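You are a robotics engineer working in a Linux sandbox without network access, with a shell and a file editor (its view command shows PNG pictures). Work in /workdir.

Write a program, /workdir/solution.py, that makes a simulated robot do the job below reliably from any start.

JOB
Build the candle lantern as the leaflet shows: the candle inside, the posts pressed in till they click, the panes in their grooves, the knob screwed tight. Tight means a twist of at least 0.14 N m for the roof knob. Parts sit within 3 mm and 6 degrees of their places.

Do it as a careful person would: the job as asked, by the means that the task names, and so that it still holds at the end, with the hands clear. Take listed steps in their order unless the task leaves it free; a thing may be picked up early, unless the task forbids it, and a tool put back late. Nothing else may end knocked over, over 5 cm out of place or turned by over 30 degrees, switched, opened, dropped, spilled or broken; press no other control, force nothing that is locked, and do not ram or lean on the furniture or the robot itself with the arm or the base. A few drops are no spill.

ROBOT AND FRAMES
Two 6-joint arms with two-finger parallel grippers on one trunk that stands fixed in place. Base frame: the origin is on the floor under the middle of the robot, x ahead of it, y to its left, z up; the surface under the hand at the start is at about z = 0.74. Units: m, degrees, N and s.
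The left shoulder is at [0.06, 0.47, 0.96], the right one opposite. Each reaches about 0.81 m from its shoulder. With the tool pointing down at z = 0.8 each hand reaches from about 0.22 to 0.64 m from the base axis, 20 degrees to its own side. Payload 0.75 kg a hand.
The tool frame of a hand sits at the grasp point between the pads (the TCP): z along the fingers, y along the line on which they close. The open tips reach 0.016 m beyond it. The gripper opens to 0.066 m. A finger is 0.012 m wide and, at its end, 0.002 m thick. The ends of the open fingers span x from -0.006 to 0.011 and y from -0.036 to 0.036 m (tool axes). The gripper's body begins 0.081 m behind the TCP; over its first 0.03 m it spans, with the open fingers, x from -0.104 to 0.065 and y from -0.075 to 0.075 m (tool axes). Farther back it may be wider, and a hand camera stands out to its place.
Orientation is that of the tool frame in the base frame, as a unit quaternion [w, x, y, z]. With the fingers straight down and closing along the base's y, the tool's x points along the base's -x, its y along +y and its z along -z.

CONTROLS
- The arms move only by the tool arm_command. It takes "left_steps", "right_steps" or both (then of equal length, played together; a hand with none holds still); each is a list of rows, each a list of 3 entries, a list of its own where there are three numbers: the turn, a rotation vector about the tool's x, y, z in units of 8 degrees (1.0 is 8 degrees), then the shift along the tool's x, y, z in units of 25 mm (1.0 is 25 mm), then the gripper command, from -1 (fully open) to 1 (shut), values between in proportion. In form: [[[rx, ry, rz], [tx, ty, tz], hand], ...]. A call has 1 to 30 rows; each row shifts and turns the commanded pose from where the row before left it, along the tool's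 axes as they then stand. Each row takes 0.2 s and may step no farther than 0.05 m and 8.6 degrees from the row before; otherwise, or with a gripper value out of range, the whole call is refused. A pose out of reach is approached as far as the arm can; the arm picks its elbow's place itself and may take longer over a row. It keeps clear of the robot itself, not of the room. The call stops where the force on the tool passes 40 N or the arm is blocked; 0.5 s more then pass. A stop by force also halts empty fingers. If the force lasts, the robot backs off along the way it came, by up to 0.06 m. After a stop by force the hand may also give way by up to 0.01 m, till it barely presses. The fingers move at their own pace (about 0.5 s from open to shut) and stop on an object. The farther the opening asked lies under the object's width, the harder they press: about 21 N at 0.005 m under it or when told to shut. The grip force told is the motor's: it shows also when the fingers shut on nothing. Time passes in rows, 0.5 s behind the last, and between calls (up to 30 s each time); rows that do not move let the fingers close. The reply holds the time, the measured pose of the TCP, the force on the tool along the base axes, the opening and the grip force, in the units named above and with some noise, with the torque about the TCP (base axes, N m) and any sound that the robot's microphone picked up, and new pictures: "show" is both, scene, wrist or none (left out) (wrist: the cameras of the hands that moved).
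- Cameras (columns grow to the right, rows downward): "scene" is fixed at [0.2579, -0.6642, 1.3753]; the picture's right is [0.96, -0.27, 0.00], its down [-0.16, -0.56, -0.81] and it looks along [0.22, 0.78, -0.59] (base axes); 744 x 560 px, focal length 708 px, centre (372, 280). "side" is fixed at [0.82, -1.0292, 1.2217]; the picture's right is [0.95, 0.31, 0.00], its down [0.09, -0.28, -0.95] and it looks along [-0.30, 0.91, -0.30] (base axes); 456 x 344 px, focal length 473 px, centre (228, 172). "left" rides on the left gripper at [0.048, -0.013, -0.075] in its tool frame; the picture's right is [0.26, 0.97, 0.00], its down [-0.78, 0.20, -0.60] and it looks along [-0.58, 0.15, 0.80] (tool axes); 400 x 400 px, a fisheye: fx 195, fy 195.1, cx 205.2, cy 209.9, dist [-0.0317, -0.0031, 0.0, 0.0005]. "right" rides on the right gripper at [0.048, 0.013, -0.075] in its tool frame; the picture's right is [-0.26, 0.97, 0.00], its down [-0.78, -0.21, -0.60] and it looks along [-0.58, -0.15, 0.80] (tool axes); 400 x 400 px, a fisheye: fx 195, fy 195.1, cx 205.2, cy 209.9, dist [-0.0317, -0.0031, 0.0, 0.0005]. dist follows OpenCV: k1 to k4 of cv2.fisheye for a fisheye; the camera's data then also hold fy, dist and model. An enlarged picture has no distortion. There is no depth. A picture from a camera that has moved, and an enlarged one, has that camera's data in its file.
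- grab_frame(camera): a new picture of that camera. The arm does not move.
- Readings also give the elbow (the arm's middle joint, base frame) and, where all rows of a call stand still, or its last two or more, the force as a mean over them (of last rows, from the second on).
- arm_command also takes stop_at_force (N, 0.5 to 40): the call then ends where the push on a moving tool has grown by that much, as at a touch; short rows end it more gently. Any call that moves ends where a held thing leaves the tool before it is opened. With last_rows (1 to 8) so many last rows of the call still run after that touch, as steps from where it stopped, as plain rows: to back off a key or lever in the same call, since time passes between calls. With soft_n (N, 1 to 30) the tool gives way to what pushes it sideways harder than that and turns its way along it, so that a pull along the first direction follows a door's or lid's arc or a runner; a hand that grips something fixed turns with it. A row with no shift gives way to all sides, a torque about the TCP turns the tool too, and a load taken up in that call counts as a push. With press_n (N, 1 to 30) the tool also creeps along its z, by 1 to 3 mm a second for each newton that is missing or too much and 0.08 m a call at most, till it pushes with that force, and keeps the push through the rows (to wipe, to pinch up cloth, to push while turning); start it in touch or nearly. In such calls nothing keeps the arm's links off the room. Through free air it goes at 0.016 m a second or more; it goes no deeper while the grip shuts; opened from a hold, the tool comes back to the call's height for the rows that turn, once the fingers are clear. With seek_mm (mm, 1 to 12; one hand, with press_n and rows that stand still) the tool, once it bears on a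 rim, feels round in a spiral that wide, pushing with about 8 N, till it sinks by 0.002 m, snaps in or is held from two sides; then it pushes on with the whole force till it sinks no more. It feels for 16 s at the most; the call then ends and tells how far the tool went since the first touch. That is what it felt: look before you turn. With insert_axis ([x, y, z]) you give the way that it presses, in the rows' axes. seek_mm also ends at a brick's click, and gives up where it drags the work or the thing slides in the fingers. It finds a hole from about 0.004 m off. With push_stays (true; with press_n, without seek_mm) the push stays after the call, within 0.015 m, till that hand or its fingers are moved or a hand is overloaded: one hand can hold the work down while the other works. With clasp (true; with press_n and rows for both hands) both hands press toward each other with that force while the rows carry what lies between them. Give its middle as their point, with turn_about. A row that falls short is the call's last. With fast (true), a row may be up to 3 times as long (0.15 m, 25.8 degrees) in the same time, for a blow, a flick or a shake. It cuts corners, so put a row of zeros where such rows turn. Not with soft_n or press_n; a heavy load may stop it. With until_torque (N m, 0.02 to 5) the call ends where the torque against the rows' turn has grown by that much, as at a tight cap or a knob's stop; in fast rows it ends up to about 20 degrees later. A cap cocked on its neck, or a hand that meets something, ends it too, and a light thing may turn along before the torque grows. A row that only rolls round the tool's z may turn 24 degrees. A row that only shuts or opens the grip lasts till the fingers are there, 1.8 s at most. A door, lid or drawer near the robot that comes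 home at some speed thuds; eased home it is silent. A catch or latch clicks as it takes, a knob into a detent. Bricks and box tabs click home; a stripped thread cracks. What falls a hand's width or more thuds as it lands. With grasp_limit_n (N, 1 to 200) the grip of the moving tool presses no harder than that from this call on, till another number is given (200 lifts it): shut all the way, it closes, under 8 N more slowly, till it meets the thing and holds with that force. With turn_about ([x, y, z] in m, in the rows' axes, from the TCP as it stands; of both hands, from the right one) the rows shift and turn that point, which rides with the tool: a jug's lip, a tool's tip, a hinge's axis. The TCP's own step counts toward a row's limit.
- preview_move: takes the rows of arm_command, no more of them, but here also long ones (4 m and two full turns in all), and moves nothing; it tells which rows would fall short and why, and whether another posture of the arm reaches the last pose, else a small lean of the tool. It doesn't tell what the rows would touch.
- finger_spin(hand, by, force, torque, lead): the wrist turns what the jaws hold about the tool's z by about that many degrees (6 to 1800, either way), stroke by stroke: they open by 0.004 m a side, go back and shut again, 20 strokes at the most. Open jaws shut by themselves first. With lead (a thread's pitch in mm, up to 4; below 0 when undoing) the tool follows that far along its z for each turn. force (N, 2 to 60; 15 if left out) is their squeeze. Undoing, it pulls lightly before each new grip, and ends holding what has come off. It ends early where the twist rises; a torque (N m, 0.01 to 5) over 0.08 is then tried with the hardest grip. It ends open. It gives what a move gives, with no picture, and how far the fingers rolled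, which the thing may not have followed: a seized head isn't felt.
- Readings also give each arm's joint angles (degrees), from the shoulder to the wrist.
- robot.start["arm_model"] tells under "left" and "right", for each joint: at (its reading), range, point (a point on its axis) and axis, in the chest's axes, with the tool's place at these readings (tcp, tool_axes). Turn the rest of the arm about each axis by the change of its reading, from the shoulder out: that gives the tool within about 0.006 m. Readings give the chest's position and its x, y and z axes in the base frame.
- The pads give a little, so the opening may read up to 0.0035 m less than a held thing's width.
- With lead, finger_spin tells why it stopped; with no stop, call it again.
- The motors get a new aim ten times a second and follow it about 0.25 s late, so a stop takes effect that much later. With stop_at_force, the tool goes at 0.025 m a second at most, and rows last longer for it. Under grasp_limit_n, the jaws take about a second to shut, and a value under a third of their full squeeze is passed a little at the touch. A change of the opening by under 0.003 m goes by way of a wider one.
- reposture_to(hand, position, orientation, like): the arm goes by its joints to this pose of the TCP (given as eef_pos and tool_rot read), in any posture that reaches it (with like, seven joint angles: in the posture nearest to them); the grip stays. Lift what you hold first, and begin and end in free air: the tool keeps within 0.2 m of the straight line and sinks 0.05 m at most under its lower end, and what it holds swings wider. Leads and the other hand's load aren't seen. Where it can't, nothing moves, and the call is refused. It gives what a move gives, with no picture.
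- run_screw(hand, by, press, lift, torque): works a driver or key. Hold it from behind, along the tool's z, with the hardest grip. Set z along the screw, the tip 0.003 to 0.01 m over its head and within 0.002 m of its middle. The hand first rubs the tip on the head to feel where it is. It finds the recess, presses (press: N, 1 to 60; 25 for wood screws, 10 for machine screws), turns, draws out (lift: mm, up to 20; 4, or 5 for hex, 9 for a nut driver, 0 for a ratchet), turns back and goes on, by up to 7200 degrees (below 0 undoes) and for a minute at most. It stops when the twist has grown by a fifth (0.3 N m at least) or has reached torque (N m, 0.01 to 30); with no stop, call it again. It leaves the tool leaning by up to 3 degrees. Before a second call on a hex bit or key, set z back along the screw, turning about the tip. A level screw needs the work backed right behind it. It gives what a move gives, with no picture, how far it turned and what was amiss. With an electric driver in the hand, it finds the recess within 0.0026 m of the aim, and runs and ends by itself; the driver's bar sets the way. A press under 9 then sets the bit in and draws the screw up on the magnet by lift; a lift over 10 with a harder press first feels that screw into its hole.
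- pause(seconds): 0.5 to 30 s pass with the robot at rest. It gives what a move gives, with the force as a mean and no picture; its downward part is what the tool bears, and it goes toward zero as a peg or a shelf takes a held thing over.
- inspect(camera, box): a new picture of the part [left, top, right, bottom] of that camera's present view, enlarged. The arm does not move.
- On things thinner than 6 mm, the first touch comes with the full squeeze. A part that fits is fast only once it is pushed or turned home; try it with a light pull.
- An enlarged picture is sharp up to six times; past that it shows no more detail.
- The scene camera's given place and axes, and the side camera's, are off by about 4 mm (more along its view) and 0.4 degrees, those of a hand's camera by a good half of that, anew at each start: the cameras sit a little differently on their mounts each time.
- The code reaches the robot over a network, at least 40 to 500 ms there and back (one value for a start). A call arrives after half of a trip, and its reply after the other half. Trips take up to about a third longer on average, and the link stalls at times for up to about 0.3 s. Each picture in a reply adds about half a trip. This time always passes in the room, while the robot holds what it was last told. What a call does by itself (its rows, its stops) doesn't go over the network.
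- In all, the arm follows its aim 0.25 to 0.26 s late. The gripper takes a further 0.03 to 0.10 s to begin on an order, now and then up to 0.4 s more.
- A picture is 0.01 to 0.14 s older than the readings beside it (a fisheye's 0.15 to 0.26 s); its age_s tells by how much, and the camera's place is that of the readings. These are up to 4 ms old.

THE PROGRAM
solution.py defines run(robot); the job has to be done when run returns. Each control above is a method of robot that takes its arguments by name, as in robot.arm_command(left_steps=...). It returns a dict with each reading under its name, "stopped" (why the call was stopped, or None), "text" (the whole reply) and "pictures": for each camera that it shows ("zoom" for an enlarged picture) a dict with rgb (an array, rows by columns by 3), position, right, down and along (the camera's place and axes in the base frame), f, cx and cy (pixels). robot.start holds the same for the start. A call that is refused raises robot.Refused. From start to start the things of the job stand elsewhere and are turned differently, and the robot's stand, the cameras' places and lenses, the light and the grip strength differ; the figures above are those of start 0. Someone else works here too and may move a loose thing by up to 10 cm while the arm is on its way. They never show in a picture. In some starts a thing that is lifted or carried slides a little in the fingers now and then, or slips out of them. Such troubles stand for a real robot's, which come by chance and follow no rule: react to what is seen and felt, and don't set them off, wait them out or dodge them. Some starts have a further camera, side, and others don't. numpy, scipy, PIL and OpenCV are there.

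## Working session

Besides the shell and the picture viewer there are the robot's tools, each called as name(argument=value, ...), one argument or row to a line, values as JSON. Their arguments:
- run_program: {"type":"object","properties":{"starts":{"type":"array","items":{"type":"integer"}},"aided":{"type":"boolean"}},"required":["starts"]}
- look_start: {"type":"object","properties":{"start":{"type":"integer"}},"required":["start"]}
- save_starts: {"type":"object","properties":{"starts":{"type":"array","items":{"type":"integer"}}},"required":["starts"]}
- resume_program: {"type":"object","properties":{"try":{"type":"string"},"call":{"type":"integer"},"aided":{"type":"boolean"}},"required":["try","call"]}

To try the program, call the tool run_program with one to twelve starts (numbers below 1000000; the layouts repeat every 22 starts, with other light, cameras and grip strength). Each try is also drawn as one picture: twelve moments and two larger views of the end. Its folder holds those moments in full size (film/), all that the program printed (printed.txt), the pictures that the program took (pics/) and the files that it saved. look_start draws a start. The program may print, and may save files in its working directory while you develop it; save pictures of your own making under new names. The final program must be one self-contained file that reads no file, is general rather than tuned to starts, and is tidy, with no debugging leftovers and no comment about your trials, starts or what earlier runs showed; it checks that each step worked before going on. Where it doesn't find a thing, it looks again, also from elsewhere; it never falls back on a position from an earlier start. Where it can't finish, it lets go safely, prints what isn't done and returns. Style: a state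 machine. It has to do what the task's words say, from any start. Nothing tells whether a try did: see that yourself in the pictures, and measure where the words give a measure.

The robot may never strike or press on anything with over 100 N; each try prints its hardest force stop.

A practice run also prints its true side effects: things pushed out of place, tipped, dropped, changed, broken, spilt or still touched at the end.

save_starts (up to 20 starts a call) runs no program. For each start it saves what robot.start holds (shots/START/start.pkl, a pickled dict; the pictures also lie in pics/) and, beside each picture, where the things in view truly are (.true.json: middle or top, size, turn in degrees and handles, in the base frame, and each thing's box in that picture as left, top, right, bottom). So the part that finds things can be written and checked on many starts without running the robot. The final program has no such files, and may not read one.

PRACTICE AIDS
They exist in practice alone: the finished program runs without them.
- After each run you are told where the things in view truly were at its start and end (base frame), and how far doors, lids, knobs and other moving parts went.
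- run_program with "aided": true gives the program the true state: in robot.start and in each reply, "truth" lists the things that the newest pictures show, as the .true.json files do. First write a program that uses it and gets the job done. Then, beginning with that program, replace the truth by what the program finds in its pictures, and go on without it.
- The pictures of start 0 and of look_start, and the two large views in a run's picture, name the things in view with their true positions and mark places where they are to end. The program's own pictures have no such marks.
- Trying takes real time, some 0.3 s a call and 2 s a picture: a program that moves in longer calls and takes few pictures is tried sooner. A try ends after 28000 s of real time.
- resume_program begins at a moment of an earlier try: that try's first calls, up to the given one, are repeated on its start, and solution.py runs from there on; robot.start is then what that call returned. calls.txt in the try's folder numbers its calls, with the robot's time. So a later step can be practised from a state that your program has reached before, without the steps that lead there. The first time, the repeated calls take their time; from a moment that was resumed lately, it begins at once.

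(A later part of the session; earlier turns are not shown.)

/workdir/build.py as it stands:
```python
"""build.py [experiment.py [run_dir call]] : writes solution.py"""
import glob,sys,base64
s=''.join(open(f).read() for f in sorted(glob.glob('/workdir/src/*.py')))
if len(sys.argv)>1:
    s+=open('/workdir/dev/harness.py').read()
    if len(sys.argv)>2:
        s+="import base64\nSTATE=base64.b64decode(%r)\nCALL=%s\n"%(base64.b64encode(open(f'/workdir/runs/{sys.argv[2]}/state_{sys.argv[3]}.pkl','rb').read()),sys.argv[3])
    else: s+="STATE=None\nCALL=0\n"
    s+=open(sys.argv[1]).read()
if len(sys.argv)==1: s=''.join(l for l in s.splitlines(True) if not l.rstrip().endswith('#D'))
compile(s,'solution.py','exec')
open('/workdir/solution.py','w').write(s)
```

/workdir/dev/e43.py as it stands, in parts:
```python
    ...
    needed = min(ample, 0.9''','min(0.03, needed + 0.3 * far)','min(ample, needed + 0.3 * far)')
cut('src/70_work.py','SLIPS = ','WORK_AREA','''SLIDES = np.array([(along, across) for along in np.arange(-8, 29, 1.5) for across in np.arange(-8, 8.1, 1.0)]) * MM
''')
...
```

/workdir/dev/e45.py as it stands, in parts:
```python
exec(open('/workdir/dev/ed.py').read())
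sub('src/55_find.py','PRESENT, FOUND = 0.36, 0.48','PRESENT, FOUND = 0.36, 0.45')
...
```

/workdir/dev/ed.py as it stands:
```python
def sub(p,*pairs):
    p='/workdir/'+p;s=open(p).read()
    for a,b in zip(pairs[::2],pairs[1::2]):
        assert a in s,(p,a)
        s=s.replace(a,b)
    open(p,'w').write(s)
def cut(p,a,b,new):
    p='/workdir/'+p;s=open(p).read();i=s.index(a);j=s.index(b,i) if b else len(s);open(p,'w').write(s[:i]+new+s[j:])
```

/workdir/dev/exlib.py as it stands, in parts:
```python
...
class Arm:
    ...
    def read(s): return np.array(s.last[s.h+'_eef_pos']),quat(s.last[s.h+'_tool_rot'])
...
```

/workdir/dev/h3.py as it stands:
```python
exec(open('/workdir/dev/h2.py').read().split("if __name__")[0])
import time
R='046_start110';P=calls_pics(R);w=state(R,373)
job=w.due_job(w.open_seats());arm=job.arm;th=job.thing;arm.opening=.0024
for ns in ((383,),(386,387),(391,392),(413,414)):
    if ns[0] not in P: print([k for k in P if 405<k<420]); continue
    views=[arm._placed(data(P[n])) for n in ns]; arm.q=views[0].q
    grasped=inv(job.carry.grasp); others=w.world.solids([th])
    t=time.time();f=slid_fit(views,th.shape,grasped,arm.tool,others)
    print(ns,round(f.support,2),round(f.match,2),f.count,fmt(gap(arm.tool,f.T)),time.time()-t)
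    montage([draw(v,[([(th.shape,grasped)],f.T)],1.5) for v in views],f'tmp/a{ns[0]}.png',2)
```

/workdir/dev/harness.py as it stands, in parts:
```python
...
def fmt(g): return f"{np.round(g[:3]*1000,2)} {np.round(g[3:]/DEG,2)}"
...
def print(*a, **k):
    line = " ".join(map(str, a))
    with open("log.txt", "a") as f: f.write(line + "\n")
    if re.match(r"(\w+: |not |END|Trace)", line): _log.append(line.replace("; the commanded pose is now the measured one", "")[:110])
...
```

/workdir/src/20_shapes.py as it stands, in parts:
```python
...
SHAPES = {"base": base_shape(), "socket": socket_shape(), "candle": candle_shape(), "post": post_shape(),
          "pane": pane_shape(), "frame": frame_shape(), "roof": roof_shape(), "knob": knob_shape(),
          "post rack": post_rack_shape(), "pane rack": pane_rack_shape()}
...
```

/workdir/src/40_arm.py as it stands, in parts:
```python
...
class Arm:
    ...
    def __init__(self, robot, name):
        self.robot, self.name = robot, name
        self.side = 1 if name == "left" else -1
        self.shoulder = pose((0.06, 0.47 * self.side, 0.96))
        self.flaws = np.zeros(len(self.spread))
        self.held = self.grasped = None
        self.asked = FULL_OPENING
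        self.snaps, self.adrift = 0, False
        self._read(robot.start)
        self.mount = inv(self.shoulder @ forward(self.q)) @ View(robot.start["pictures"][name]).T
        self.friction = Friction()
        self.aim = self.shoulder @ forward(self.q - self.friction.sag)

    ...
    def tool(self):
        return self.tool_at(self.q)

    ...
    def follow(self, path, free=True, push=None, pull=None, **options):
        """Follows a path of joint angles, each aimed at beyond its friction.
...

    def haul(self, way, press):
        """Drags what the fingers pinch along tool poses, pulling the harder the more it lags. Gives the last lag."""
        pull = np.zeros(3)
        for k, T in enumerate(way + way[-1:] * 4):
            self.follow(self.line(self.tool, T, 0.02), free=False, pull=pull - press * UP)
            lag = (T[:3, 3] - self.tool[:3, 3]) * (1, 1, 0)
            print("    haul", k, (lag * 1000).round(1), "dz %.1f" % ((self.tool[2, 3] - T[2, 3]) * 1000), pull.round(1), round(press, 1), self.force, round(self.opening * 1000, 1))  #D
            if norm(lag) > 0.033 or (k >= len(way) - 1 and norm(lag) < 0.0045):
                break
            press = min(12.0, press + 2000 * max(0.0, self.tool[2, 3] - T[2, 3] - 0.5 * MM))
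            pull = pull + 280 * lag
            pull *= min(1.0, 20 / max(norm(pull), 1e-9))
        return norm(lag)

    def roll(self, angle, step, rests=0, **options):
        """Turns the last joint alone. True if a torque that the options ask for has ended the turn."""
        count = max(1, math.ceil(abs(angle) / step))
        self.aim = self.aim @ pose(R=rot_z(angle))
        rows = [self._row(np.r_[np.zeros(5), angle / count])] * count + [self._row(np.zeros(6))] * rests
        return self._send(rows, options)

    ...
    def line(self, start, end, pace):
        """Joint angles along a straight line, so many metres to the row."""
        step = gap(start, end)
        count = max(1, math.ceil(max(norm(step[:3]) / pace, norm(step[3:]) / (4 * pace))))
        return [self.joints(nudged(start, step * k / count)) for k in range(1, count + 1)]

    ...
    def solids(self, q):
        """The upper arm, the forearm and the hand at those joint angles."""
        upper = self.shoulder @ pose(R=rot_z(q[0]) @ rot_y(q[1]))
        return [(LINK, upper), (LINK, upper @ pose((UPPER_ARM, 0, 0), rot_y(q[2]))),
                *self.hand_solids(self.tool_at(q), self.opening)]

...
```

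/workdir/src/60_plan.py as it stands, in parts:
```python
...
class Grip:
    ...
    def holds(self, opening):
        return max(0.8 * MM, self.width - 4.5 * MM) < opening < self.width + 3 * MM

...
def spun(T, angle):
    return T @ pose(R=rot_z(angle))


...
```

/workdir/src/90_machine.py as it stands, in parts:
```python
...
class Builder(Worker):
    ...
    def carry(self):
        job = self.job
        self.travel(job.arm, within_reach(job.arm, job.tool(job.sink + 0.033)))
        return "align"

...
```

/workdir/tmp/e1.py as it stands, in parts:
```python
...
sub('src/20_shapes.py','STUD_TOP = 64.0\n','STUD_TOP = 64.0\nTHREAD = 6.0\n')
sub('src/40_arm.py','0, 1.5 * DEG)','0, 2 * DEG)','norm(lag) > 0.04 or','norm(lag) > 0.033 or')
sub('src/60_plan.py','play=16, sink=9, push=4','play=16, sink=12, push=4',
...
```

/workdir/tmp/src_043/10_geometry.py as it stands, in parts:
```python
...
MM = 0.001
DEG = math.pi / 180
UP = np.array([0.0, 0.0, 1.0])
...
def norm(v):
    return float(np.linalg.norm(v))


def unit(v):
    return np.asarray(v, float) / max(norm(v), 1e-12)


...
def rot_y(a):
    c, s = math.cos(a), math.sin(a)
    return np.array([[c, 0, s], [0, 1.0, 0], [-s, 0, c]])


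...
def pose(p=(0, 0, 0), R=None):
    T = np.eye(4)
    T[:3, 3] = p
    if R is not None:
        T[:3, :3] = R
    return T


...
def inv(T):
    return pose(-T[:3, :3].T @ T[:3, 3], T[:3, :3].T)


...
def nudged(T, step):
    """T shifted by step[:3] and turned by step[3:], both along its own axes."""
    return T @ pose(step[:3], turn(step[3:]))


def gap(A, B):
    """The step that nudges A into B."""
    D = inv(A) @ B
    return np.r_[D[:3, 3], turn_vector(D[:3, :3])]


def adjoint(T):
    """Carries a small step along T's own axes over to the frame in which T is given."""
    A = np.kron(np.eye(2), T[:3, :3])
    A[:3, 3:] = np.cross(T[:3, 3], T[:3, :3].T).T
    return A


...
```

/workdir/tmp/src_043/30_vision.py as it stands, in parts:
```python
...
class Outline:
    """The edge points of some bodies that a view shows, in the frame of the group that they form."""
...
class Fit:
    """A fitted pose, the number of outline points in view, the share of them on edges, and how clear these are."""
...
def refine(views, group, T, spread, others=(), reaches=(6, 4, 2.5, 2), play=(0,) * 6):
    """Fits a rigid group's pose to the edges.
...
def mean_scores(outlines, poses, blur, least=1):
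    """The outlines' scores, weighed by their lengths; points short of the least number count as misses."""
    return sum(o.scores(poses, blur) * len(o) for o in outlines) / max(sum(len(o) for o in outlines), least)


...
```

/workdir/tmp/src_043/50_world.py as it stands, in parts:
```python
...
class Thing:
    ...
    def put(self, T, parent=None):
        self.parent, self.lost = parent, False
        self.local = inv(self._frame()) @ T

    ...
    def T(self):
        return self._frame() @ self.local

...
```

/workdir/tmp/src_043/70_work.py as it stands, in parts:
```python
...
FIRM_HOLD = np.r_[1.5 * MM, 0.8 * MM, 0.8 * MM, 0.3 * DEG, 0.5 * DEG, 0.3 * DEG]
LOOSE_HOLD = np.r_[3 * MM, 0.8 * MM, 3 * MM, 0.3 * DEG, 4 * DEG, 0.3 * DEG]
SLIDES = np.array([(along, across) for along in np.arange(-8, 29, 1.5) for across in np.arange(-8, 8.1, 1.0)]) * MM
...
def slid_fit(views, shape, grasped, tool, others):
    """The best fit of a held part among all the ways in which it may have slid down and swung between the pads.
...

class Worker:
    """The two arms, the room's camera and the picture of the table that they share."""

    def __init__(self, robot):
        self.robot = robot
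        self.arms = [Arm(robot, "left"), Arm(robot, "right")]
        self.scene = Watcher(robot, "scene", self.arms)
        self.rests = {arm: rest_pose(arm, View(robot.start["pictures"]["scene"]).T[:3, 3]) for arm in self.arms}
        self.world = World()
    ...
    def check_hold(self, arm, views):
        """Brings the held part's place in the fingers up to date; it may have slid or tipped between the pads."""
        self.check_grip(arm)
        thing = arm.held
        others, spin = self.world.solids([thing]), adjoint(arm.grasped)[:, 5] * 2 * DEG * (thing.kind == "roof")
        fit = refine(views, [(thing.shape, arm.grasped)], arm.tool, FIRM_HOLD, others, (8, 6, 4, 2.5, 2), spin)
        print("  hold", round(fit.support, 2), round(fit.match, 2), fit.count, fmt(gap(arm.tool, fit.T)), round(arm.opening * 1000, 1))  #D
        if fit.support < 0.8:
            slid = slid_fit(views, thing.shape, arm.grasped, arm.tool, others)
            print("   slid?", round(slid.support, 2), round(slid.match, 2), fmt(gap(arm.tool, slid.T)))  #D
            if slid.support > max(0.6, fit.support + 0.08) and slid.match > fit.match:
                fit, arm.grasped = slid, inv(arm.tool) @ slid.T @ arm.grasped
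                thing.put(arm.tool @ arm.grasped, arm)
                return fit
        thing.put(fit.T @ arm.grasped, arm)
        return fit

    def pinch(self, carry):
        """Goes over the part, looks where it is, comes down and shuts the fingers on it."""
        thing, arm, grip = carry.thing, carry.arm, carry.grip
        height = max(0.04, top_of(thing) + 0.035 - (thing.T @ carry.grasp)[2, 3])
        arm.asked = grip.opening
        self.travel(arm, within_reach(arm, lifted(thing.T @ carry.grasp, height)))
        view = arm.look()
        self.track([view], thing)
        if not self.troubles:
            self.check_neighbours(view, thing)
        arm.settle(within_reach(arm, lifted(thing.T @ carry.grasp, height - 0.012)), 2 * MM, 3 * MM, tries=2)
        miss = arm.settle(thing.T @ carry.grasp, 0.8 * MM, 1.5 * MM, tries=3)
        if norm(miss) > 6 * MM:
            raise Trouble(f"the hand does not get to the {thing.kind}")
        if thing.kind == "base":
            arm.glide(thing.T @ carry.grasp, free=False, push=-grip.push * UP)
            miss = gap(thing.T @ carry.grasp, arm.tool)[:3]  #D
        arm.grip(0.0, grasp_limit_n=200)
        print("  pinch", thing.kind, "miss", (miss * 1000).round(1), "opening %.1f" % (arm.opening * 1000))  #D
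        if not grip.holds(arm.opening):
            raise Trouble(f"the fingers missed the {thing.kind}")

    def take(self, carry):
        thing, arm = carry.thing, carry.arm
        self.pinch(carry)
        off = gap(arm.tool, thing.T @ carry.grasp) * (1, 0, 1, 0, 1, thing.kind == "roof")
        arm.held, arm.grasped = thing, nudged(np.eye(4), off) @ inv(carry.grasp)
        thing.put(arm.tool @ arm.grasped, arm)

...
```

View /workdir/tmp/a.jpg

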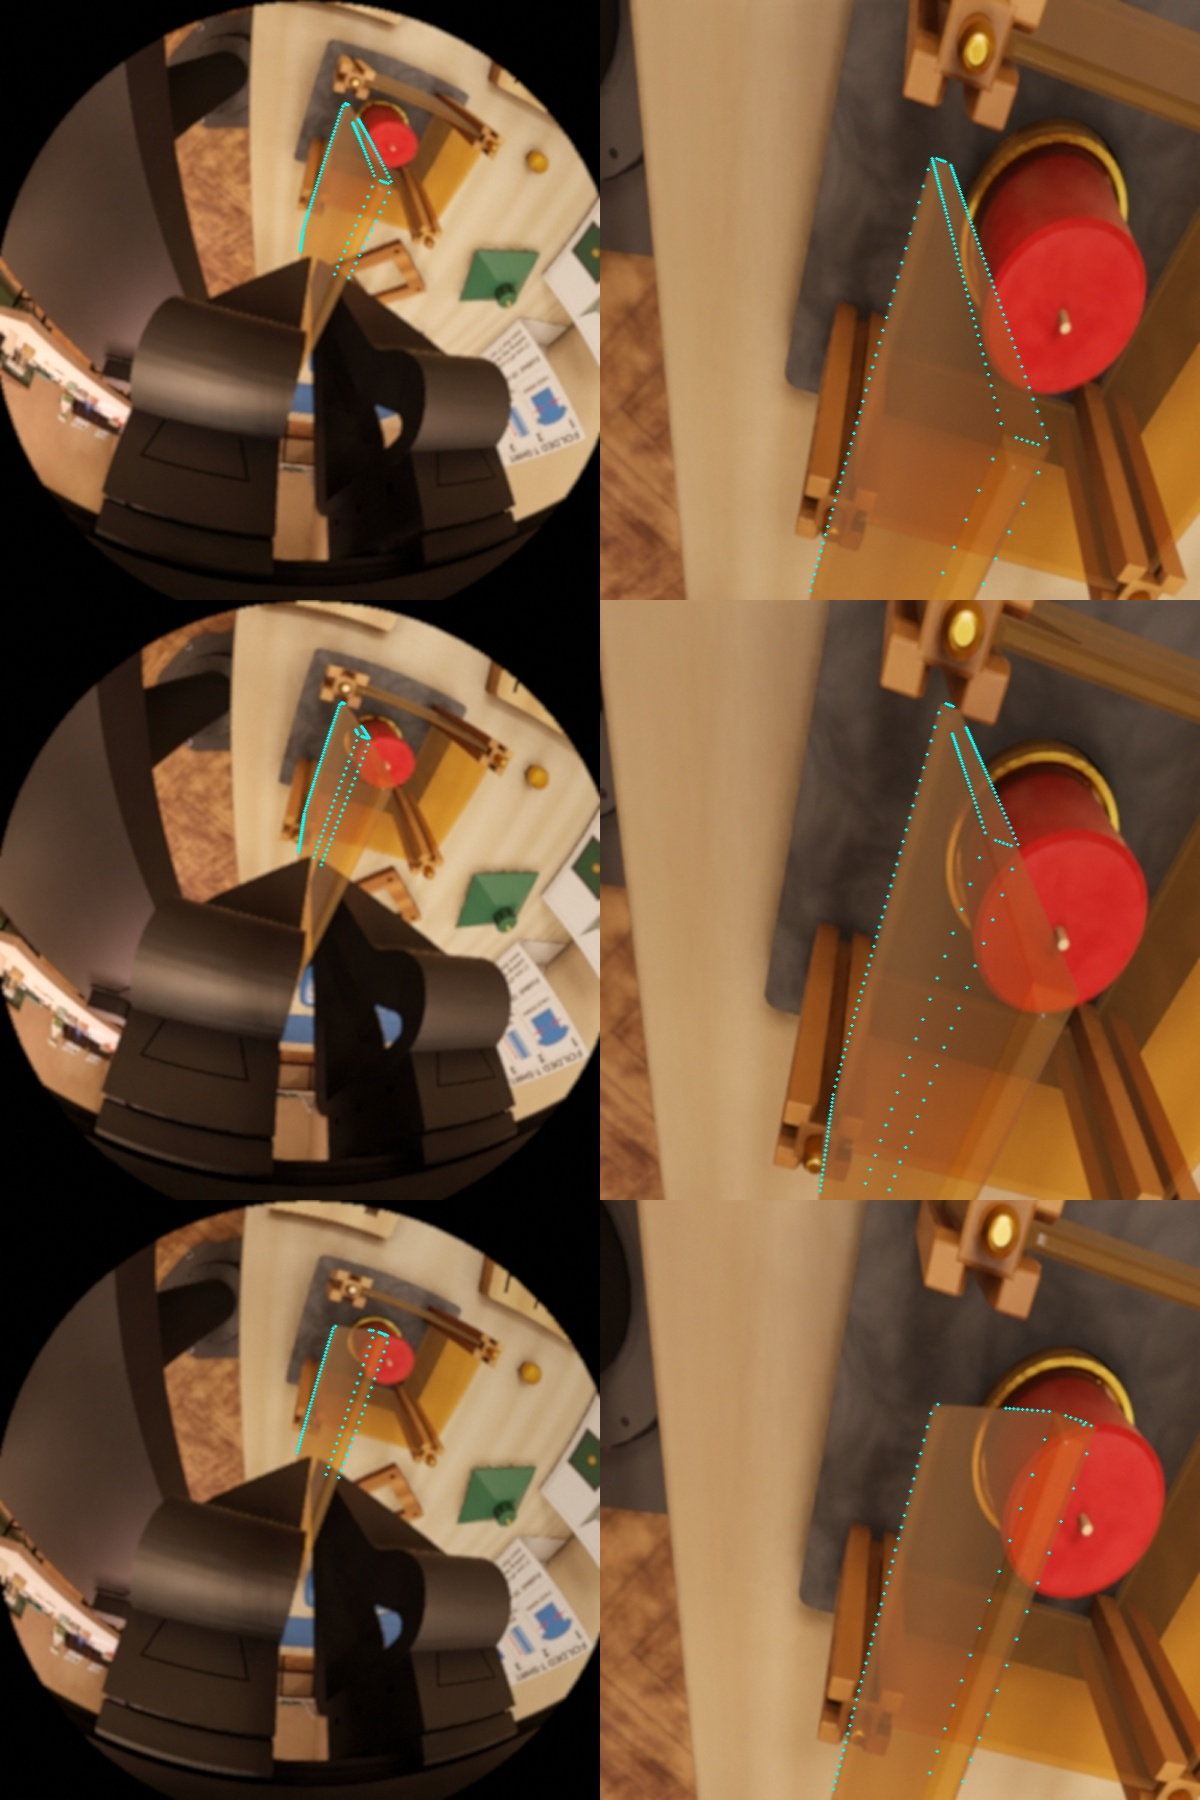

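```bash
cd /workdir; cat > dev/s6.py <<'E'
import glob,re
for f in sorted(glob.glob('runs/0[34]*/log.txt')):
    L=open(f).read().split('\n');kind=None;st=None
    for i,l in enumerate(L):
        if l.startswith('  plan'): kind=l.split()[1]
        if l.startswith('-- '): st=l.split()[1]
        if l.startswith('   slid?'):
            a=[float(x) for x in re.findall(r'-?\d+\.?\d*',l)];h=[float(x) for x in re.findall(r'-?\d+\.?\d*',L[i-1])]
            if a[0]>max(.6,h[0]+.08) and a[1]>h[1] and (abs(a[4])>3.5 or abs(a[6])>4): print(f[5:-8],kind,st,h[:2],a[:2],a[2:5],a[5:8])
E
python3 dev/s6.py
```

```text
031_start6 socket align [0.69, 0.63] [0.91, 0.71] [1.2, 0.08, -1.63] [-0.01, -6.15, -0.0]
032_start7 pane align [0.61, 0.48] [0.96, 0.63] [0.99, -0.87, 2.14] [-0.03, -4.14, 0.31]
032_start7 pane align [0.67, 0.52] [0.96, 0.6] [-3.59, 0.66, -6.53] [-0.24, 5.44, -0.14]
032_start8 pane fetch [0.71, 0.48] [0.91, 0.51] [-0.98, 0.52, 7.34] [0.09, 0.64, -0.21]
033_start10 frame align [0.77, 0.62] [0.94, 0.69] [1.26, 0.03, 6.25] [-0.18, 1.73, -0.08]
033_start12 pane align [0.8, 0.47] [0.91, 0.53] [1.65, -0.77, 6.18] [-0.26, -0.08, 0.06]
033_start12 roof align [0.59, 0.42] [0.82, 0.7] [2.94, 0.58, 6.57] [0.39, 0.43, 0.44]
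033_start6 candle align [0.36, 0.36] [0.79, 0.61] [5.68, -0.37, 20.63] [0.21, 4.76, -0.05]
033_start7 pane align [0.48, 0.32] [0.63, 0.43] [4.43, 0.6, 1.65] [-0.3, 5.18, 0.58]
033_start7 pane align [0.47, 0.34] [0.86, 0.46] [2.99, -0.8, 1.5] [0.49, -4.17, 0.33]
033_start7 pane align [0.6, 0.39] [0.94, 0.56] [1.15, 0.44, 2.34] [0.22, -5.22, -0.58]
034_start24 post fetch [0.5, 0.43] [0.95, 0.56] [-4.72, -0.02, 13.05] [0.24, 9.5, 0.07]
034_start24 pane fetch [0.72, 0.47] [0.96, 0.5] [3.54, -0.36, 14.22] [-0.08, 0.24, -0.06]
034_start33 post align [0.73, 0.63] [0.87, 0.67] [-1.76, -0.14, -1.18] [0.32, 4.47, 0.1]
034_start38 pane align [0.55, 0.43] [0.86, 0.56] [-2.86, 0.87, -2.18] [0.14, -5.06, 0.51]
034_start40 candle align [0.45, 0.31] [0.98, 0.69] [1.61, -0.15, 6.5] [-0.03, -5.38, 0.02]
034_start40 pane align [0.73, 0.54] [0.97, 0.63] [4.23, -0.05, 20.0] [0.44, -0.34, -0.02]
034_start40 pane align [0.74, 0.54] [0.93, 0.57] [1.48, 0.36, 6.94] [-0.19, 0.16, -0.22]
034_start51 pane align [0.52, 0.39] [0.9, 0.55] [3.3, -0.71, 4.56] [-0.06, -4.21, -0.1]
034_start63 post align [0.28, 0.35] [0.65, 0.52] [0.59, 0.94, -6.05] [-0.49, -0.15, -0.12]
034_start63 post align [0.29, 0.35] [0.69, 0.59] [1.25, 1.33, -4.76] [-0.66, 0.28, 0.03]
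034_start63 pane insert [0.64, 0.46] [0.86, 0.54] [-2.53, -0.05, -5.61] [-0.09, 4.66, -0.17]
034_start63 pane align [0.48, 0.42] [0.95, 0.58] [-0.81, 0.4, -0.37] [-0.07, 9.62, -0.23]
034_start63 pane align [0.46, 0.4] [0.91, 0.59] [-1.99, 0.81, -1.21] [0.16, 8.96, -0.1]
034_start63 pane align [0.41, 0.41] [0.93, 0.61] [-1.43, 0.26, 3.41] [0.22, 9.81, -0.34]
036_start71 pane fetch [0.72, 0.45] [0.99, 0.66] [-1.49, -0.28, 8.15] [0.09, -3.81, 0.12]
036_start71 pane align [0.75, 0.42] [0.9, 0.55] [-2.24, 0.05, 6.34] [0.04, -0.06, 0.22]
036_start71 pane insert [0.48, 0.33] [0.92, 0.5] [-1.49, 0.05, -0.95] [-0.49, 19.7, -0.31]
037_start70 pane align [0.76, 0.48] [0.95, 0.55] [3.64, 0.53, 22.5] [-0.2, 1.63, 0.13]
037_start71 pane align [0.78, 0.52] [0.97, 0.62] [0.27, 0.03, 11.01] [0.02, 0.96, 0.13]
037_start73 candle align [0.35, 0.3] [0.83, 0.69] [2.67, 0.54, 28.95] [0.03, -17.21, 0.01]
037_start73 candle align [0.68, 0.55] [0.93, 0.61] [-4.97, 0.27, 1.27] [0.1, 11.03, 0.03]
037_start75 pane align [0.73, 0.46] [0.95, 0.6] [3.16, 0.41, 21.87] [-0.06, -2.92, 0.44]
037_start75 pane fetch [0.76, 0.51] [1.0, 0.59] [0.94, 0.21, 20.37] [0.02, 1.34, 0.02]
037_start76 candle fetch [0.38, 0.16] [0.87, 0.66] [3.4, 0.42, 13.63] [-0.4, -1.33, 0.06]
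037_start79 post fetch [0.72, 0.59] [0.96, 0.65] [-0.71, -0.56, 14.05] [-0.3, 3.68, -0.0]
037_start79 post align [0.42, 0.32] [0.67, 0.54] [2.48, -0.4, -1.72] [-0.9, -9.76, -0.05]
037_start79 post align [0.62, 0.56] [0.71, 0.62] [0.15, -0.24, -12.08] [0.14, 2.2, -0.03]
037_start79 post align [0.71, 0.62] [0.94, 0.67] [-1.43, 0.48, -8.49] [0.91, 3.2, 0.18]
037_start79 pane fetch [0.57, 0.53] [0.91, 0.55] [-2.8, 0.09, -3.85] [-0.09, -8.39, 0.1]
037_start79 pane align [0.79, 0.53] [0.96, 0.58] [3.56, -0.1, 3.65] [-0.1, 8.18, -0.0]
043_start108 pane fetch [0.52, 0.51] [0.93, 0.58] [-3.8, 0.13, -5.27] [-0.16, -9.88, 0.07]
043_start108 pane align [0.76, 0.46] [0.91, 0.56] [6.75, -0.63, 2.08] [0.1, 5.64, 0.18]
043_start108 knob align [0.56, 0.33] [0.66, 0.6] [3.74, 0.18, -6.28] [-0.0, -16.72, -0.0]
043_start86 post align [0.71, 0.64] [0.92, 0.68] [-1.31, -0.01, 0.22] [-0.16, 5.83, -0.0]
043_start86 pane align [0.68, 0.36] [0.86, 0.54] [-0.56, 0.85, -3.58] [-0.18, -8.12, 0.11]
043_start86 pane align [0.76, 0.47] [0.94, 0.55] [1.45, -0.07, 3.55] [0.06, 7.89, -0.21]
043_start90 pane insert [0.76, 0.47] [0.91, 0.53] [1.78, -0.53, 6.73] [-0.11, -0.09, 0.14]
046_start110 pane align [0.48, 0.34] [0.76, 0.5] [1.07, -0.13, -12.24] [0.11, -6.25, -0.3]
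046_start110 pane align [0.42, 0.23] [0.98, 0.56] [2.71, 0.89, 15.76] [-0.38, -12.12, 0.12]
046_start113 pane align [0.72, 0.52] [0.94, 0.64] [0.45, 0.89, 16.71] [-0.15, -0.21, 0.02]
046_start115 pane fetch [0.72, 0.45] [0.99, 0.65] [-1.4, -0.43, 9.0] [0.18, -3.73, 0.08]
046_start115 pane align [0.74, 0.46] [0.86, 0.5] [1.04, -0.2, -0.38] [-0.3, 6.92, -0.23]
046_start117 socket align [0.7, 0.67] [0.88, 0.69] [1.05, -0.1, -3.81] [0.04, -0.47, 0.0]
046_start117 pane align [0.61, 0.38] [0.9, 0.52] [3.27, -0.4, 2.01] [-0.14, -4.59, 0.14]
046_start117 pane align [0.51, 0.3] [0.89, 0.57] [3.13, 0.21, 12.47] [-0.11, -5.77, 0.15]
046_start117 pane fetch [0.6, 0.4] [0.98, 0.57] [-6.24, 0.16, 12.34] [0.07, -0.4, 0.07]
046_start119 pane align [0.44, 0.35] [0.9, 0.57] [2.53, 0.36, 5.12] [-0.17, -3.73, -0.03]
046_start119 pane align [0.53, 0.38] [0.94, 0.65] [0.81, -0.19, 1.12] [-0.0, -5.01, 0.04]
046_start119 roof align [0.6, 0.5] [0.92, 0.73] [3.08, 0.97, 8.35] [-0.12, 0.11, 0.01]
046_start120 pane align [0.47, 0.26] [0.9, 0.51] [1.92, -0.32, -5.69] [-0.31, -0.45, 0.17]
046_start131 pane align [0.54, 0.4] [0.91, 0.57] [2.27, 1.22, 3.78] [-0.15, -0.79, 0.09]
046_start131 pane align [0.77, 0.55] [0.96, 0.61] [-1.32, 1.07, -3.61] [-0.14, -0.67, 0.29]
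```

```bash
cd /workdir; cp -r src tmp/src_046; cat dev/ed.py; grep -n "== state" runs/046_start113/log.txt | head -5; sed -n 60,82p runs/046_start113/log.txt; for r in runs/046_*; do echo $r $(grep -c "^    haul" $r/log.txt) $(grep "dragged" $r/log.txt | tr -d '\n' | cut -c1-200); done
```

```text
def sub(p,*pairs):
    p='/workdir/'+p;s=open(p).read()
    for a,b in zip(pairs[::2],pairs[1::2]):
        assert a in s,(p,a)
        s=s.replace(a,b)
    open(p,'w').write(s)
def cut(p,a,b,new):
    p='/workdir/'+p;s=open(p).read();i=s.index(a);j=s.index(b,i) if b else len(s);open(p,'w').write(s[:i]+new+s[j:])
38:== state 48 decide t=153.5 cpu=153
42:== state 56 decide t=201.1 cpu=154
48:== state 63 decide t=219.5 cpu=156
71:== state 83 decide t=271.6 cpu=165
89:== state 100 recover t=304.9 cpu=166
    settle 3 [-0.3 -0.6  0.3] [ 63. -31.  63.   4.  48. -14.] [-0.13  0.82 -0.04 -0.24  0.04  0.08] [-1.9 -2.9 -0.7]
  pinch socket miss [-0.3 -0.6  0.3] opening 45.0
  hold 0.88 0.68 129 [-0.17  0.9   0.66] [ 0.04 -0.21 -0.01] 45.0
-- carry #75 t=255.3
-- align #76 t=262.1
  hold 0.75 0.72 129 [-0.1   0.95  1.03] [ 0.01 -0.14 -0.01] 45.0
   slid? 0.52 0.71 [-1.18  0.74  1.42] [-0.06  2.33  0.  ]
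-- insert #78 t=264.7
  lower 0.0 push 4: [-0.87  0.59 -0.52] [0.19 0.16 0.  ] [-1.2 -2.3  4.5] 45.0
-- release #79 t=267.1
  track socket 0.78 0.62 147 [-1.12  0.92 -0.05] [-0.   0.   8.1]
== state 83 decide t=271.6 cpu=165
-- drag #83 t=271.6
  drag base [-163.0456  -35.3732    0.    ] merit 0.79 left [0.0 44.9 36.5] yaw 0.0 lean [0. 0.]
  track base 1.0 0.78 181 [0.27 0.2  0.34] [-0.03 -0.02 -0.01]
  other frame 0.74 330
  other roof 0.66 87
  other post rack 0.7 105
  other pane rack 0.83 38
    settle 2 [-0.7 -0.5  0.5] [-45. -27.  52.   2.  66.  52.] [ 0.04  0.24  0.34  0.17 -0.12  0.11] [-7.6  6.9  3.4]
    settle 3 [-0.7 -0.6  0.4] [-45. -27.  52.   1.  66.  52.] [ 0.08  0.26  0.34  0.17 -0.13  0.09] [-6.2  6.9  2.9]
  pinch base miss [0.8 0.7 0.5] opening 43.0
    haul 0 [-7.7 -6.6  0. ] dz -0.2 [0. 0. 0.] 6 [ 5.8 -3.4 11.2] 42.5
runs/046_start110 13 dragged, off [-0.6557 4.0227 0.6502] dragged, off [ 3.3744 -2.3208 -1.9028]
runs/046_start111 20 dragged, off [7.5484 9.4363 1.5434]
runs/046_start113 22 dragged, off [158.8086 34.8468 1.6855] dragged, off [1.7148 3.2511 1.7269]
runs/046_start115 17 dragged, off [-2.1251 -2.5226 3.31 ] dragged, off [-0.2318 -0.105 -1.8171]
runs/046_start116 19 dragged, off [ 3.6728 -3.2685 -6.7079] dragged, off [-0.518 2.4804 2.3399] dragged, off [-0.0923 -4.1598 -2.289 ]
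runs/046_start117 19 dragged, off [ 0.1341 -3.1864 -1.9316] dragged, off [ 1.4969 -2.3805 -2.1846]
runs/046_start118 4 dragged, off [ 0.9037 0.2588 -1.427 ]
runs/046_start119 36 dragged, off [ 5.8862 -3.0688 7.2034] dragged, off [5.4635 7.4973 1.387 ] dragged, off [-1.0487 -0.7331 -1.7242]
runs/046_start120 32 dragged, off [ 3.2165 -4.3749 -6.8557] dragged, off [-5.0562 9.0586 0.1821] dragged, off [-2.0682 -3.129 -1.5039]
runs/046_start121 10 dragged, off [-2.8687 0.169 -0.372 ]
runs/046_start122 13 dragged, off [-6.389 5.6132 -0.2457]
runs/046_start131 45 dragged, off [ 18.5732 -15.3221 -2.8772] dragged, off [3.0666 6.2096 1.3477] dragged, off [ 0.9981 -1.9996 -1.7185]
```

```bash
cd /workdir; cat > tmp/e.py <<'E'
exec(open('/workdir/dev/ed.py').read())
cut('src/40_arm.py','    def haul(self','    def roll(self','''    def haul(self, way, press):
        """Drags what the fingers pinch along tool poses, pulling the harder the more it lags. Gives the last lag.

        Far behind, it waits for the thing and bears down on it less; where the fingers climb, it bears down more.
        """
        pull, way, waits = np.zeros(3), list(way), 0
        while way and waits < 5:
            self.follow(self.line(self.tool, way[0], 0.02), free=False, pull=pull - press * UP)
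            miss = way[0][:3, 3] - self.tool[:3, 3]
            lag, climb = norm(miss[:2]), max(0.0, -miss[2] - 0.5 * MM)
            print("    haul", len(way), (miss * 1000).round(1), pull.round(1), round(press, 1), self.force, round(self.opening * 1000, 1))  #D
            press = float(np.clip(press + 2000 * climb - 2 * (lag > 0.02 and not climb), 0, 12))
            pull = pull + 280 * miss * (1, 1, 0)
            pull *= min(1.0, 22 / max(norm(pull), 1e-9))
            way, waits = (way, waits + 1) if lag > (0.024 if len(way) > 1 else 0.0045) else (way[1:], 0)
        return lag

''')
sub('src/40_arm.py','self.held = self.grasped = None','self.held = self.taken = self.grasped = None')
sub('src/70_work.py','''            slid = slid_fit(views, thing.shape, arm.grasped, arm.tool, others)
''','''            slid = slid_fit(views, thing.shape, arm.taken, arm.tool, others)
            slid.T = slid.T @ arm.taken @ inv(arm.grasped)
''','''        arm.held, arm.grasped = thing, nudged(np.eye(4), off) @ inv(carry.grasp)
''','''        arm.held = thing
        arm.taken = arm.grasped = nudged(np.eye(4), off) @ inv(carry.grasp)
''')
E
python3 tmp/e.py; grep -n "grasped" src/*.py
```

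```text
src/40_arm.py:85:        self.held = self.taken = self.grasped = None
src/70_work.py:30:def slid_fit(views, shape, grasped, tool, others):
src/70_work.py:35:    group, spins = [(shape, grasped)], np.arange(-12, 13, 4) * DEG if shape is SHAPES["roof"] else np.zeros(1)
src/70_work.py:43:        for spin in (spun(grasped, angle) @ inv(grasped) for angle in spins):
src/70_work.py:47:    return max((refine(views, group, T, LOOSE_HOLD, others, play=adjoint(grasped)[:, 5] * spins.max() / 4)
src/70_work.py:168:        others, spin = self.world.solids([thing]), adjoint(arm.grasped)[:, 5] * 2 * DEG * (thing.kind == "roof")
src/70_work.py:169:        fit = refine(views, [(thing.shape, arm.grasped)], arm.tool, FIRM_HOLD, others, (8, 6, 4, 2.5, 2), spin)
src/70_work.py:173:            slid.T = slid.T @ arm.taken @ inv(arm.grasped)
src/70_work.py:176:                fit, arm.grasped = slid, inv(arm.tool) @ slid.T @ arm.grasped
src/70_work.py:177:                thing.put(arm.tool @ arm.grasped, arm)
src/70_work.py:179:        thing.put(fit.T @ arm.grasped, arm)
src/70_work.py:209:        arm.taken = arm.grasped = nudged(np.eye(4), off) @ inv(carry.grasp)
src/70_work.py:210:        thing.put(arm.tool @ arm.grasped, arm)
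```

```bash
cd /workdir; cat > tmp/e.py <<'E'
exec(open('/workdir/dev/ed.py').read())
sub('src/40_arm.py','self.held = self.taken = self.grasped = None','self.held, self.holds = None, []')
cut('src/70_work.py','def slid_fit(','class Worker','''def slid_fit(views, shape, hold, tool, others):
    """The best fit of a held part among all the ways in which it may have slid and swung from that hold.

    A slide upward is the less likely. The roof is held by its round chimney, so it may also have spun.
    """
    group, spins = [(shape, hold)], np.arange(-12, 13, 4) * DEG if shape is SHAPES["roof"] else np.zeros(1)
    down = unit(-tool[2, :3] * (1, 0, 1))
    shifts = SLIDES @ np.array([down, np.cross((0, 1, 0), down)])
    starts = []
    for band in np.arange(-28, 29, 4):
        poses = tool @ np.array([pose(R=rot_y((band + tip) * DEG)) for tip in (-4 / 3, 0, 4 / 3)]).repeat(len(shifts), 0)
        poses[:, :3, 3] += np.tile(shifts, (3, 1)) @ tool[:3, :3].T
        outlines = [Outline(view, group, tool @ pose(down * 0.008, rot_y(band * DEG)), others) for view in views]
        for spin in (spun(hold, angle) @ inv(hold) for angle in spins):
            scores = mean_scores(outlines, poses @ spin, 2)
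            starts.append((scores.max(), poses[scores.argmax()] @ spin))
    starts.sort(key=lambda start: -start[0])
    fits = [refine(views, group, T, LOOSE_HOLD, others, play=adjoint(hold)[:, 5] * spins.max() / 4) for _, T in starts[:6]]
    best = max(fits, key=lambda fit: fit.match - 2 * max(0.0, fit.T[2, 3] - tool[2, 3]))
    return Fit(best.T @ hold, best.count, best.support, best.match)


''')
cut('src/70_work.py','        thing = arm.held\n        others, spin','    def pinch(','''        thing, hold = arm.held, arm.holds[-1]
        others, spin = self.world.solids([thing]), adjoint(hold)[:, 5] * 2 * DEG * (thing.kind == "roof")
        fit = refine(views, [(thing.shape, hold)], arm.tool, FIRM_HOLD, others, (8, 6, 4, 2.5, 2), spin)
        print("  hold", round(fit.support, 2), round(fit.match, 2), fit.count, fmt(gap(arm.tool, fit.T)), round(arm.opening * 1000, 1))  #D
        fit.T = fit.T @ hold
        if fit.support < 0.8:
            slid = max((slid_fit(views, thing.shape, former, arm.tool, others) for former in arm.holds[-3:]),
                       key=lambda fit: fit.match)
            print("   slid?", round(slid.support, 2), round(slid.match, 2), fmt(gap(arm.tool, slid.T @ inv(hold))))  #D
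            if slid.support > max(0.6, fit.support + 0.08) and slid.match > fit.match:
                fit = slid
                arm.holds.append(inv(arm.tool) @ fit.T)
        thing.put(fit.T, arm)
        return fit

''')
sub('src/70_work.py','''        arm.held = thing
        arm.taken = arm.grasped = nudged(np.eye(4), off) @ inv(carry.grasp)
        thing.put(arm.tool @ arm.grasped, arm)
''','''        arm.held, arm.holds = thing, [nudged(np.eye(4), off) @ inv(carry.grasp)]
        thing.put(arm.tool @ arm.holds[0], arm)
''')
E
python3 tmp/e.py; grep -n "grasped" src/*.py dev/*.py | cut -c1-100; sed -i 's/fmt(gap(arm.tool,f.T))/fmt(gap(arm.tool,f.T@inv(grasped)))/; s/^    montage.*//' dev/h3.py; python3 dev/h3.py; python3 build.py dev/y2.py 046_start113 83
```

```text
dev/e43.py:47:                fit, arm.grasped = slid, inv(arm.tool) @ slid.T @ arm.grasped
dev/e43.py:48:                thing.put(arm.tool @ arm.grasped, arm)
dev/e43.py:50:        thing.put(fit.T @ arm.grasped, arm)
dev/h3.py:8:    grasped=inv(job.carry.grasp); others=w.world.solids([th])
dev/h3.py:9:    t=time.time();f=slid_fit(views,th.shape,grasped,arm.tool,others)
dev/h3.py:11:    montage([draw(v,[([(th.shape,grasped)],f.T)],1.5) for v in views],f'tmp/a{ns[0]}.pn
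dev/x6.py:29:    w.arms[1].grasped = None
(383,) 0.92 0.52 166 [-1.62 -0.01 -5.04] [-0.26 -0.71  0.01] 0.5091695785522461
(386, 387) 0.72 0.5 292 [ 2.06 -0.13 -1.19] [-0.21 -6.71  0.03] 0.9647715091705322
(391, 392) 0.58 0.4 251 [ 8.   -0.73 24.08] [-0.53 -8.69  0.71] 1.1869471073150635
(413, 414) 0.96 0.56 166 [ 5.44 -0.15  0.64] [ -0.24 -18.51  -0.1 ] 1.0745069980621338
```

resume_program(
  try="046_start113",
  call=83,
)

```text
start 113: the program ran to its end; ended at 1313 s after 539 calls; force stops 0; side effects: none; picture: runs/047_start113/film.png
truly, at the start (base frame, m): lantern base middle [0.49, 0.087, 0.752], turned -96.0 degrees; candle socket middle [0.306, 0.026, 0.748], turned -148.0 degrees; red pillar candle middle [0.324, -0.075, 0.771], turned 53.0 degrees; amber glass pane middle [0.48, 0.233, 0.796], turned -82.0 degrees; amber glass pane middle [0.522, 0.238, 0.796], turned -82.0 degrees; amber glass pane middle [0.562, 0.244, 0.796], turned -82.0 degrees; amber glass pane middle [0.599, 0.249, 0.796], turned -82.0 degrees; top frame middle [0.445, -0.108, 0.746], turned -105.0 degrees; lantern roof middle [0.593, -0.096, 0.772], turned -86.0 degrees; lantern post middle [0.31, 0.228, 0.809], turned -99.0 degrees; lantern post middle [0.301, 0.169, 0.809], turned -99.0 degrees; lantern post middle [0.37, 0.219, 0.809], turned -99.0 degrees; lantern post middle [0.36, 0.16, 0.809], turned -99.0 degrees; roof knob middle [0.598, 0.023, 0.751], turned -1.0 degrees; post rack middle [0.335, 0.194, 0.75], turned -99.0 degrees; pane rack middle [0.54, 0.241, 0.752], turned -82.0 degrees
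truly, at the end (base frame, m): lantern base middle [0.325, 0.052, 0.752], turned -97.0 degrees; candle socket middle [0.325, 0.051, 0.768], turned -139.0 degrees; red pillar candle middle [0.324, 0.051, 0.794], turned 136.0 degrees; amber glass pane middle [0.319, 0.008, 0.814], turned -8.0 degrees; amber glass pane middle [0.368, 0.046, 0.814], turned -97.0 degrees; amber glass pane middle [0.28, 0.058, 0.814], turned -97.0 degrees; amber glass pane middle [0.331, 0.095, 0.814], turned -7.0 degrees; top frame middle [0.324, 0.052, 0.872], turned -98.0 degrees; lantern roof middle [0.324, 0.053, 0.903], turned -98.0 degrees; lantern post middle [0.363, 0.003, 0.814], turned 173.0 degrees; lantern post middle [0.275, 0.014, 0.814], turned 173.0 degrees; lantern post middle [0.374, 0.09, 0.814], turned -97.0 degrees; lantern post middle [0.287, 0.101, 0.814], turned 173.0 degrees; roof knob middle [0.324, 0.053, 0.938], turned 14.0 degrees; blue t-shirt middle [0.529, -0.75, 0.742], its own corners (two of the hem, then the upper outer ends) [[0.297, -0.916, 0.742], [0.297, -0.583, 0.742], [0.643, -0.497, 0.743], [0.643, -1.002, 0.743]], the middle of its top edge [0.731, -0.75, 0.742], 100% lying open; post rack middle [0.333, 0.196, 0.75], turned -99.0 degrees
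fetch: the candle is not where it was
retry: pane 1
END filled 13 calls 622 t 1313.1 cpu 53
```

```bash
cd /workdir; sed -n 1,50p runs/047_start113/log.txt | cut -c1-150
```

```text
== state 83 decide t=271.7 cpu=1
-- drag #83 t=271.7
  drag base [-163.0456  -35.3732    0.    ] merit 0.79 left [0.0 44.9 36.5] yaw 0.0 lean [0. 0.]
  track base 1.0 0.77 182 [0.45 0.14 0.28] [-0.03 -0.02  0.  ]
  other frame 0.72 330
  other roof 0.66 90
  other post rack 0.7 103
  other pane rack 0.82 38
    settle 2 [-0.3 -0.4  0. ] [-45. -27.  52.   1.  67.  52.] [ 0.06  0.24  0.46 -0.02  0.12  0.03] [-9.8 10.2  2.4]
  pinch base miss [-0.2  1.   0.6] opening 42.9
    haul 18 [-7.6 -7.2  0. ] [0. 0. 0.] 6 [1.  1.7 8.6] 42.4
    haul 17 [-16.  -14.2   0. ] [-2.1 -2.   0. ] 6.0 [3.7 6.3 9. ] 42.5
    haul 16 [-24.5 -19.   -0.2] [-6.6 -6.   0. ] 4.0 [15.   0.5  8.8] 42.1
    haul 16 [-23.3 -18.2  -0.3] [-13.4 -11.3   0. ] 2.0 [19.8 -2.8  6.1] 42.1
    haul 16 [-11.1  -9.1  -0. ] [-17. -14.   0.] 0.0 [ 2.8 12.   6.1] 42.2
    haul 15 [-19.7 -14.8   0. ] [-17. -14.   0.] 0.0 [16.8  1.6  7. ] 42.1
    haul 15 [-13.6 -11.1  -0.1] [-17.1 -13.8   0. ] 0.0 [12.2 -0.3 -0.2] 42.0
    haul 14 [-17.6 -12.2   0.1] [-17.1 -13.8   0. ] 0.0 [10.   5.3  1.6] 42.0
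    haul 13 [-8.5 -1.2  0.2] [-17.3 -13.5   0. ] 0.0 [18.  -6.6  4. ] 42.2
    haul 12 [-11.8  -3.6  -0.1] [-18.  -12.7   0. ] 0.0 [17.1 -4.8  5. ] 42.3
    haul 11 [-14.4  -5.2   0.1] [-18.5 -11.9   0. ] 0.0 [16.6 -4.9  3.1] 42.3
    haul 10 [-14.3  -6.4  -0.1] [-18.9 -11.2   0. ] 0.0 [16.6 -4.   3.2] 42.4
    haul 9 [-13.8  -5.7   0.5] [-19.1 -10.9   0. ] 0.0 [16.7 -4.6  4.3] 42.3
    haul 8 [-15.7  -5.4   0.3] [-19.4 -10.5   0. ] 0.0 [15.7 -1.9  8. ] 42.4
    haul 7 [-14.8  -4.2   0.2] [-19.6  -9.9   0. ] 0.0 [13.1 -4.8  1.6] 42.4
    haul 6 [-14.2  -3.2   0.7] [-19.9  -9.3   0. ] 0.0 [14.4 -6.1  2. ] 42.4
    haul 5 [-4.8  1.   0.2] [-20.2  -8.6   0. ] 0.0 [12.7 -5.3  3.3] 42.4
    haul 4 [-6.4  1.7  0.5] [-20.5  -7.9   0. ] 0.0 [15.9 -8.8  2.8] 42.4
    haul 3 [-2.4  3.2  0.4] [-20.9  -7.    0. ] 0.0 [ 14.6 -11.2   1.9] 42.4
    haul 2 [-2.   2.4  0.6] [-21.2  -6.    0. ] 0.0 [ 14.3 -10.4   2.2] 42.4
    haul 1 [-1.9  2.   0.4] [-21.4  -5.2   0. ] 0.0 [11.7 -6.7  2.2] 42.0
  track base 1.0 0.77 176 [ 1.62 -0.95 -0.03] [-0.03 -0.03 -0.87]
  dragged, off [-1.8327  0.6925 -0.6501]
== state 116 decide t=324.7 cpu=4
-- fetch #116 t=324.7
  plan socket seat 0.85 right [324.7 -175.2 764.8] yaw -24.0 lean [ 9.1 -4. ] -> [327.2 48.8 784.8] yaw 62.9 lean [4.5 8.9]
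  track socket 0.69 0.62 147 [ 0.5  -0.58 -0.05] [-0.    0.   -7.78]
  other frame 0.84 33
  other candle 0.76 101
    settle 2 [ 0.7 -0.5 -1.2] [ 53. -50. 100. -14.  40.  93.] [-0.01  0.53  0.17 -0.03 -0.03  0.16] [-1.1 -1.8  0.4]
    settle 3 [-0.4 -1.5  0.3] [ 53. -49. 100. -14.  39.  94.] [ 0.02  0.57  0.11 -0.05 -0.08  0.17] [ 2.4  3.9 -1.7]
  pinch socket miss [-0.4 -1.5  0.3] opening 44.4
  hold 0.79 0.72 126 [-0.76  0.86  0.73] [-0.02 -0.23 -0.  ] 44.4
   slid? 0.81 0.72 [-1.05  0.67  1.89] [-0.01 -1.1  -0.  ]
-- carry #126 t=349.5
-- align #127 t=356.9
  track base 0.98 0.73 149 [-0.82  0.69 -0.26] [ 0.02 -0.   -0.09]
  hold 0.93 0.66 126 [-0.97  0.95  0.31] [ 0.01 -0.42 -0.01] 44.4
  track base 0.99 0.76 153 [-0.14  0.1  -0.33] [ 0.02  0.01 -0.  ]
  hold 0.91 0.65 126 [-0.62  1.07  0.21] [ 0.02 -0.39 -0.01] 44.4
```

```bash
cd /workdir; python3 build.py; wc -l solution.py; awk 'length>120' solution.py | wc -l; awk 'length>130{print FNR": "length}' solution.py | tr '\n' ' '; cat > dev/unused.py <<'E'
import ast,re,collections
s=open('/workdir/solution.py').read();t=ast.parse(s)
words=collections.Counter(re.findall(r'[A-Za-z_]\w*',s))
for n in ast.walk(t):
    if isinstance(n,(ast.FunctionDef,ast.ClassDef)) and words[n.name]<2: print('def',n.name)
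    if isinstance(n,ast.Attribute) and isinstance(n.ctx,ast.Store) and not any(isinstance(m,ast.Attribute) and m.attr==n.attr and isinstance(m.ctx,ast.Load) for m in ast.walk(t)): print('attr',n.attr)
for n in t.body:
    if isinstance(n,ast.Assign):
        for m in ast.walk(n.targets[0]):
            if isinstance(m,ast.Name) and words[m.id]<2: print('const',m.id)
for f in ast.walk(t):
    if isinstance(f,ast.FunctionDef):
        st={m.id for m in ast.walk(f) if isinstance(m,ast.Name) and isinstance(m.ctx,ast.Store)}|{a.arg for a in f.args.args}
        ld={m.id for m in ast.walk(f) if isinstance(m,ast.Name) and isinstance(m.ctx,ast.Load)}
        u=st-ld-{'_','self'}
        if u: print(f.name,u)
g={n.name for n in t.body if isinstance(n,(ast.FunctionDef,ast.ClassDef))}
for f in ast.walk(t):
    if isinstance(f,ast.FunctionDef):
        st={m.id for m in ast.walk(f) if isinstance(m,ast.Name) and isinstance(m.ctx,ast.Store)}|{a.arg for a in f.args.args}
        if st&g: print('shadows',f.name,st&g)
E
python3 dev/unused.py; grep -n "print(" solution.py
```

```text
2352 solution.py
23
2006: 131 def lean_of
def on_level
def __len__
attr force
const KNOB_TOP
regrip_knob {'miss'}
shadows calibrate {'levers'}
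1429:def footprint(thing):
1436:    return box_distances(places, shape, footprint(thing)).min(-1)
1945:                print(f"{state}: {trouble}")
2009:                    print(f"audit: the {part.kind} is out of its seat")
2347:        print("not done: " + ", ".join(missing) if missing else "The lantern is built.")
```

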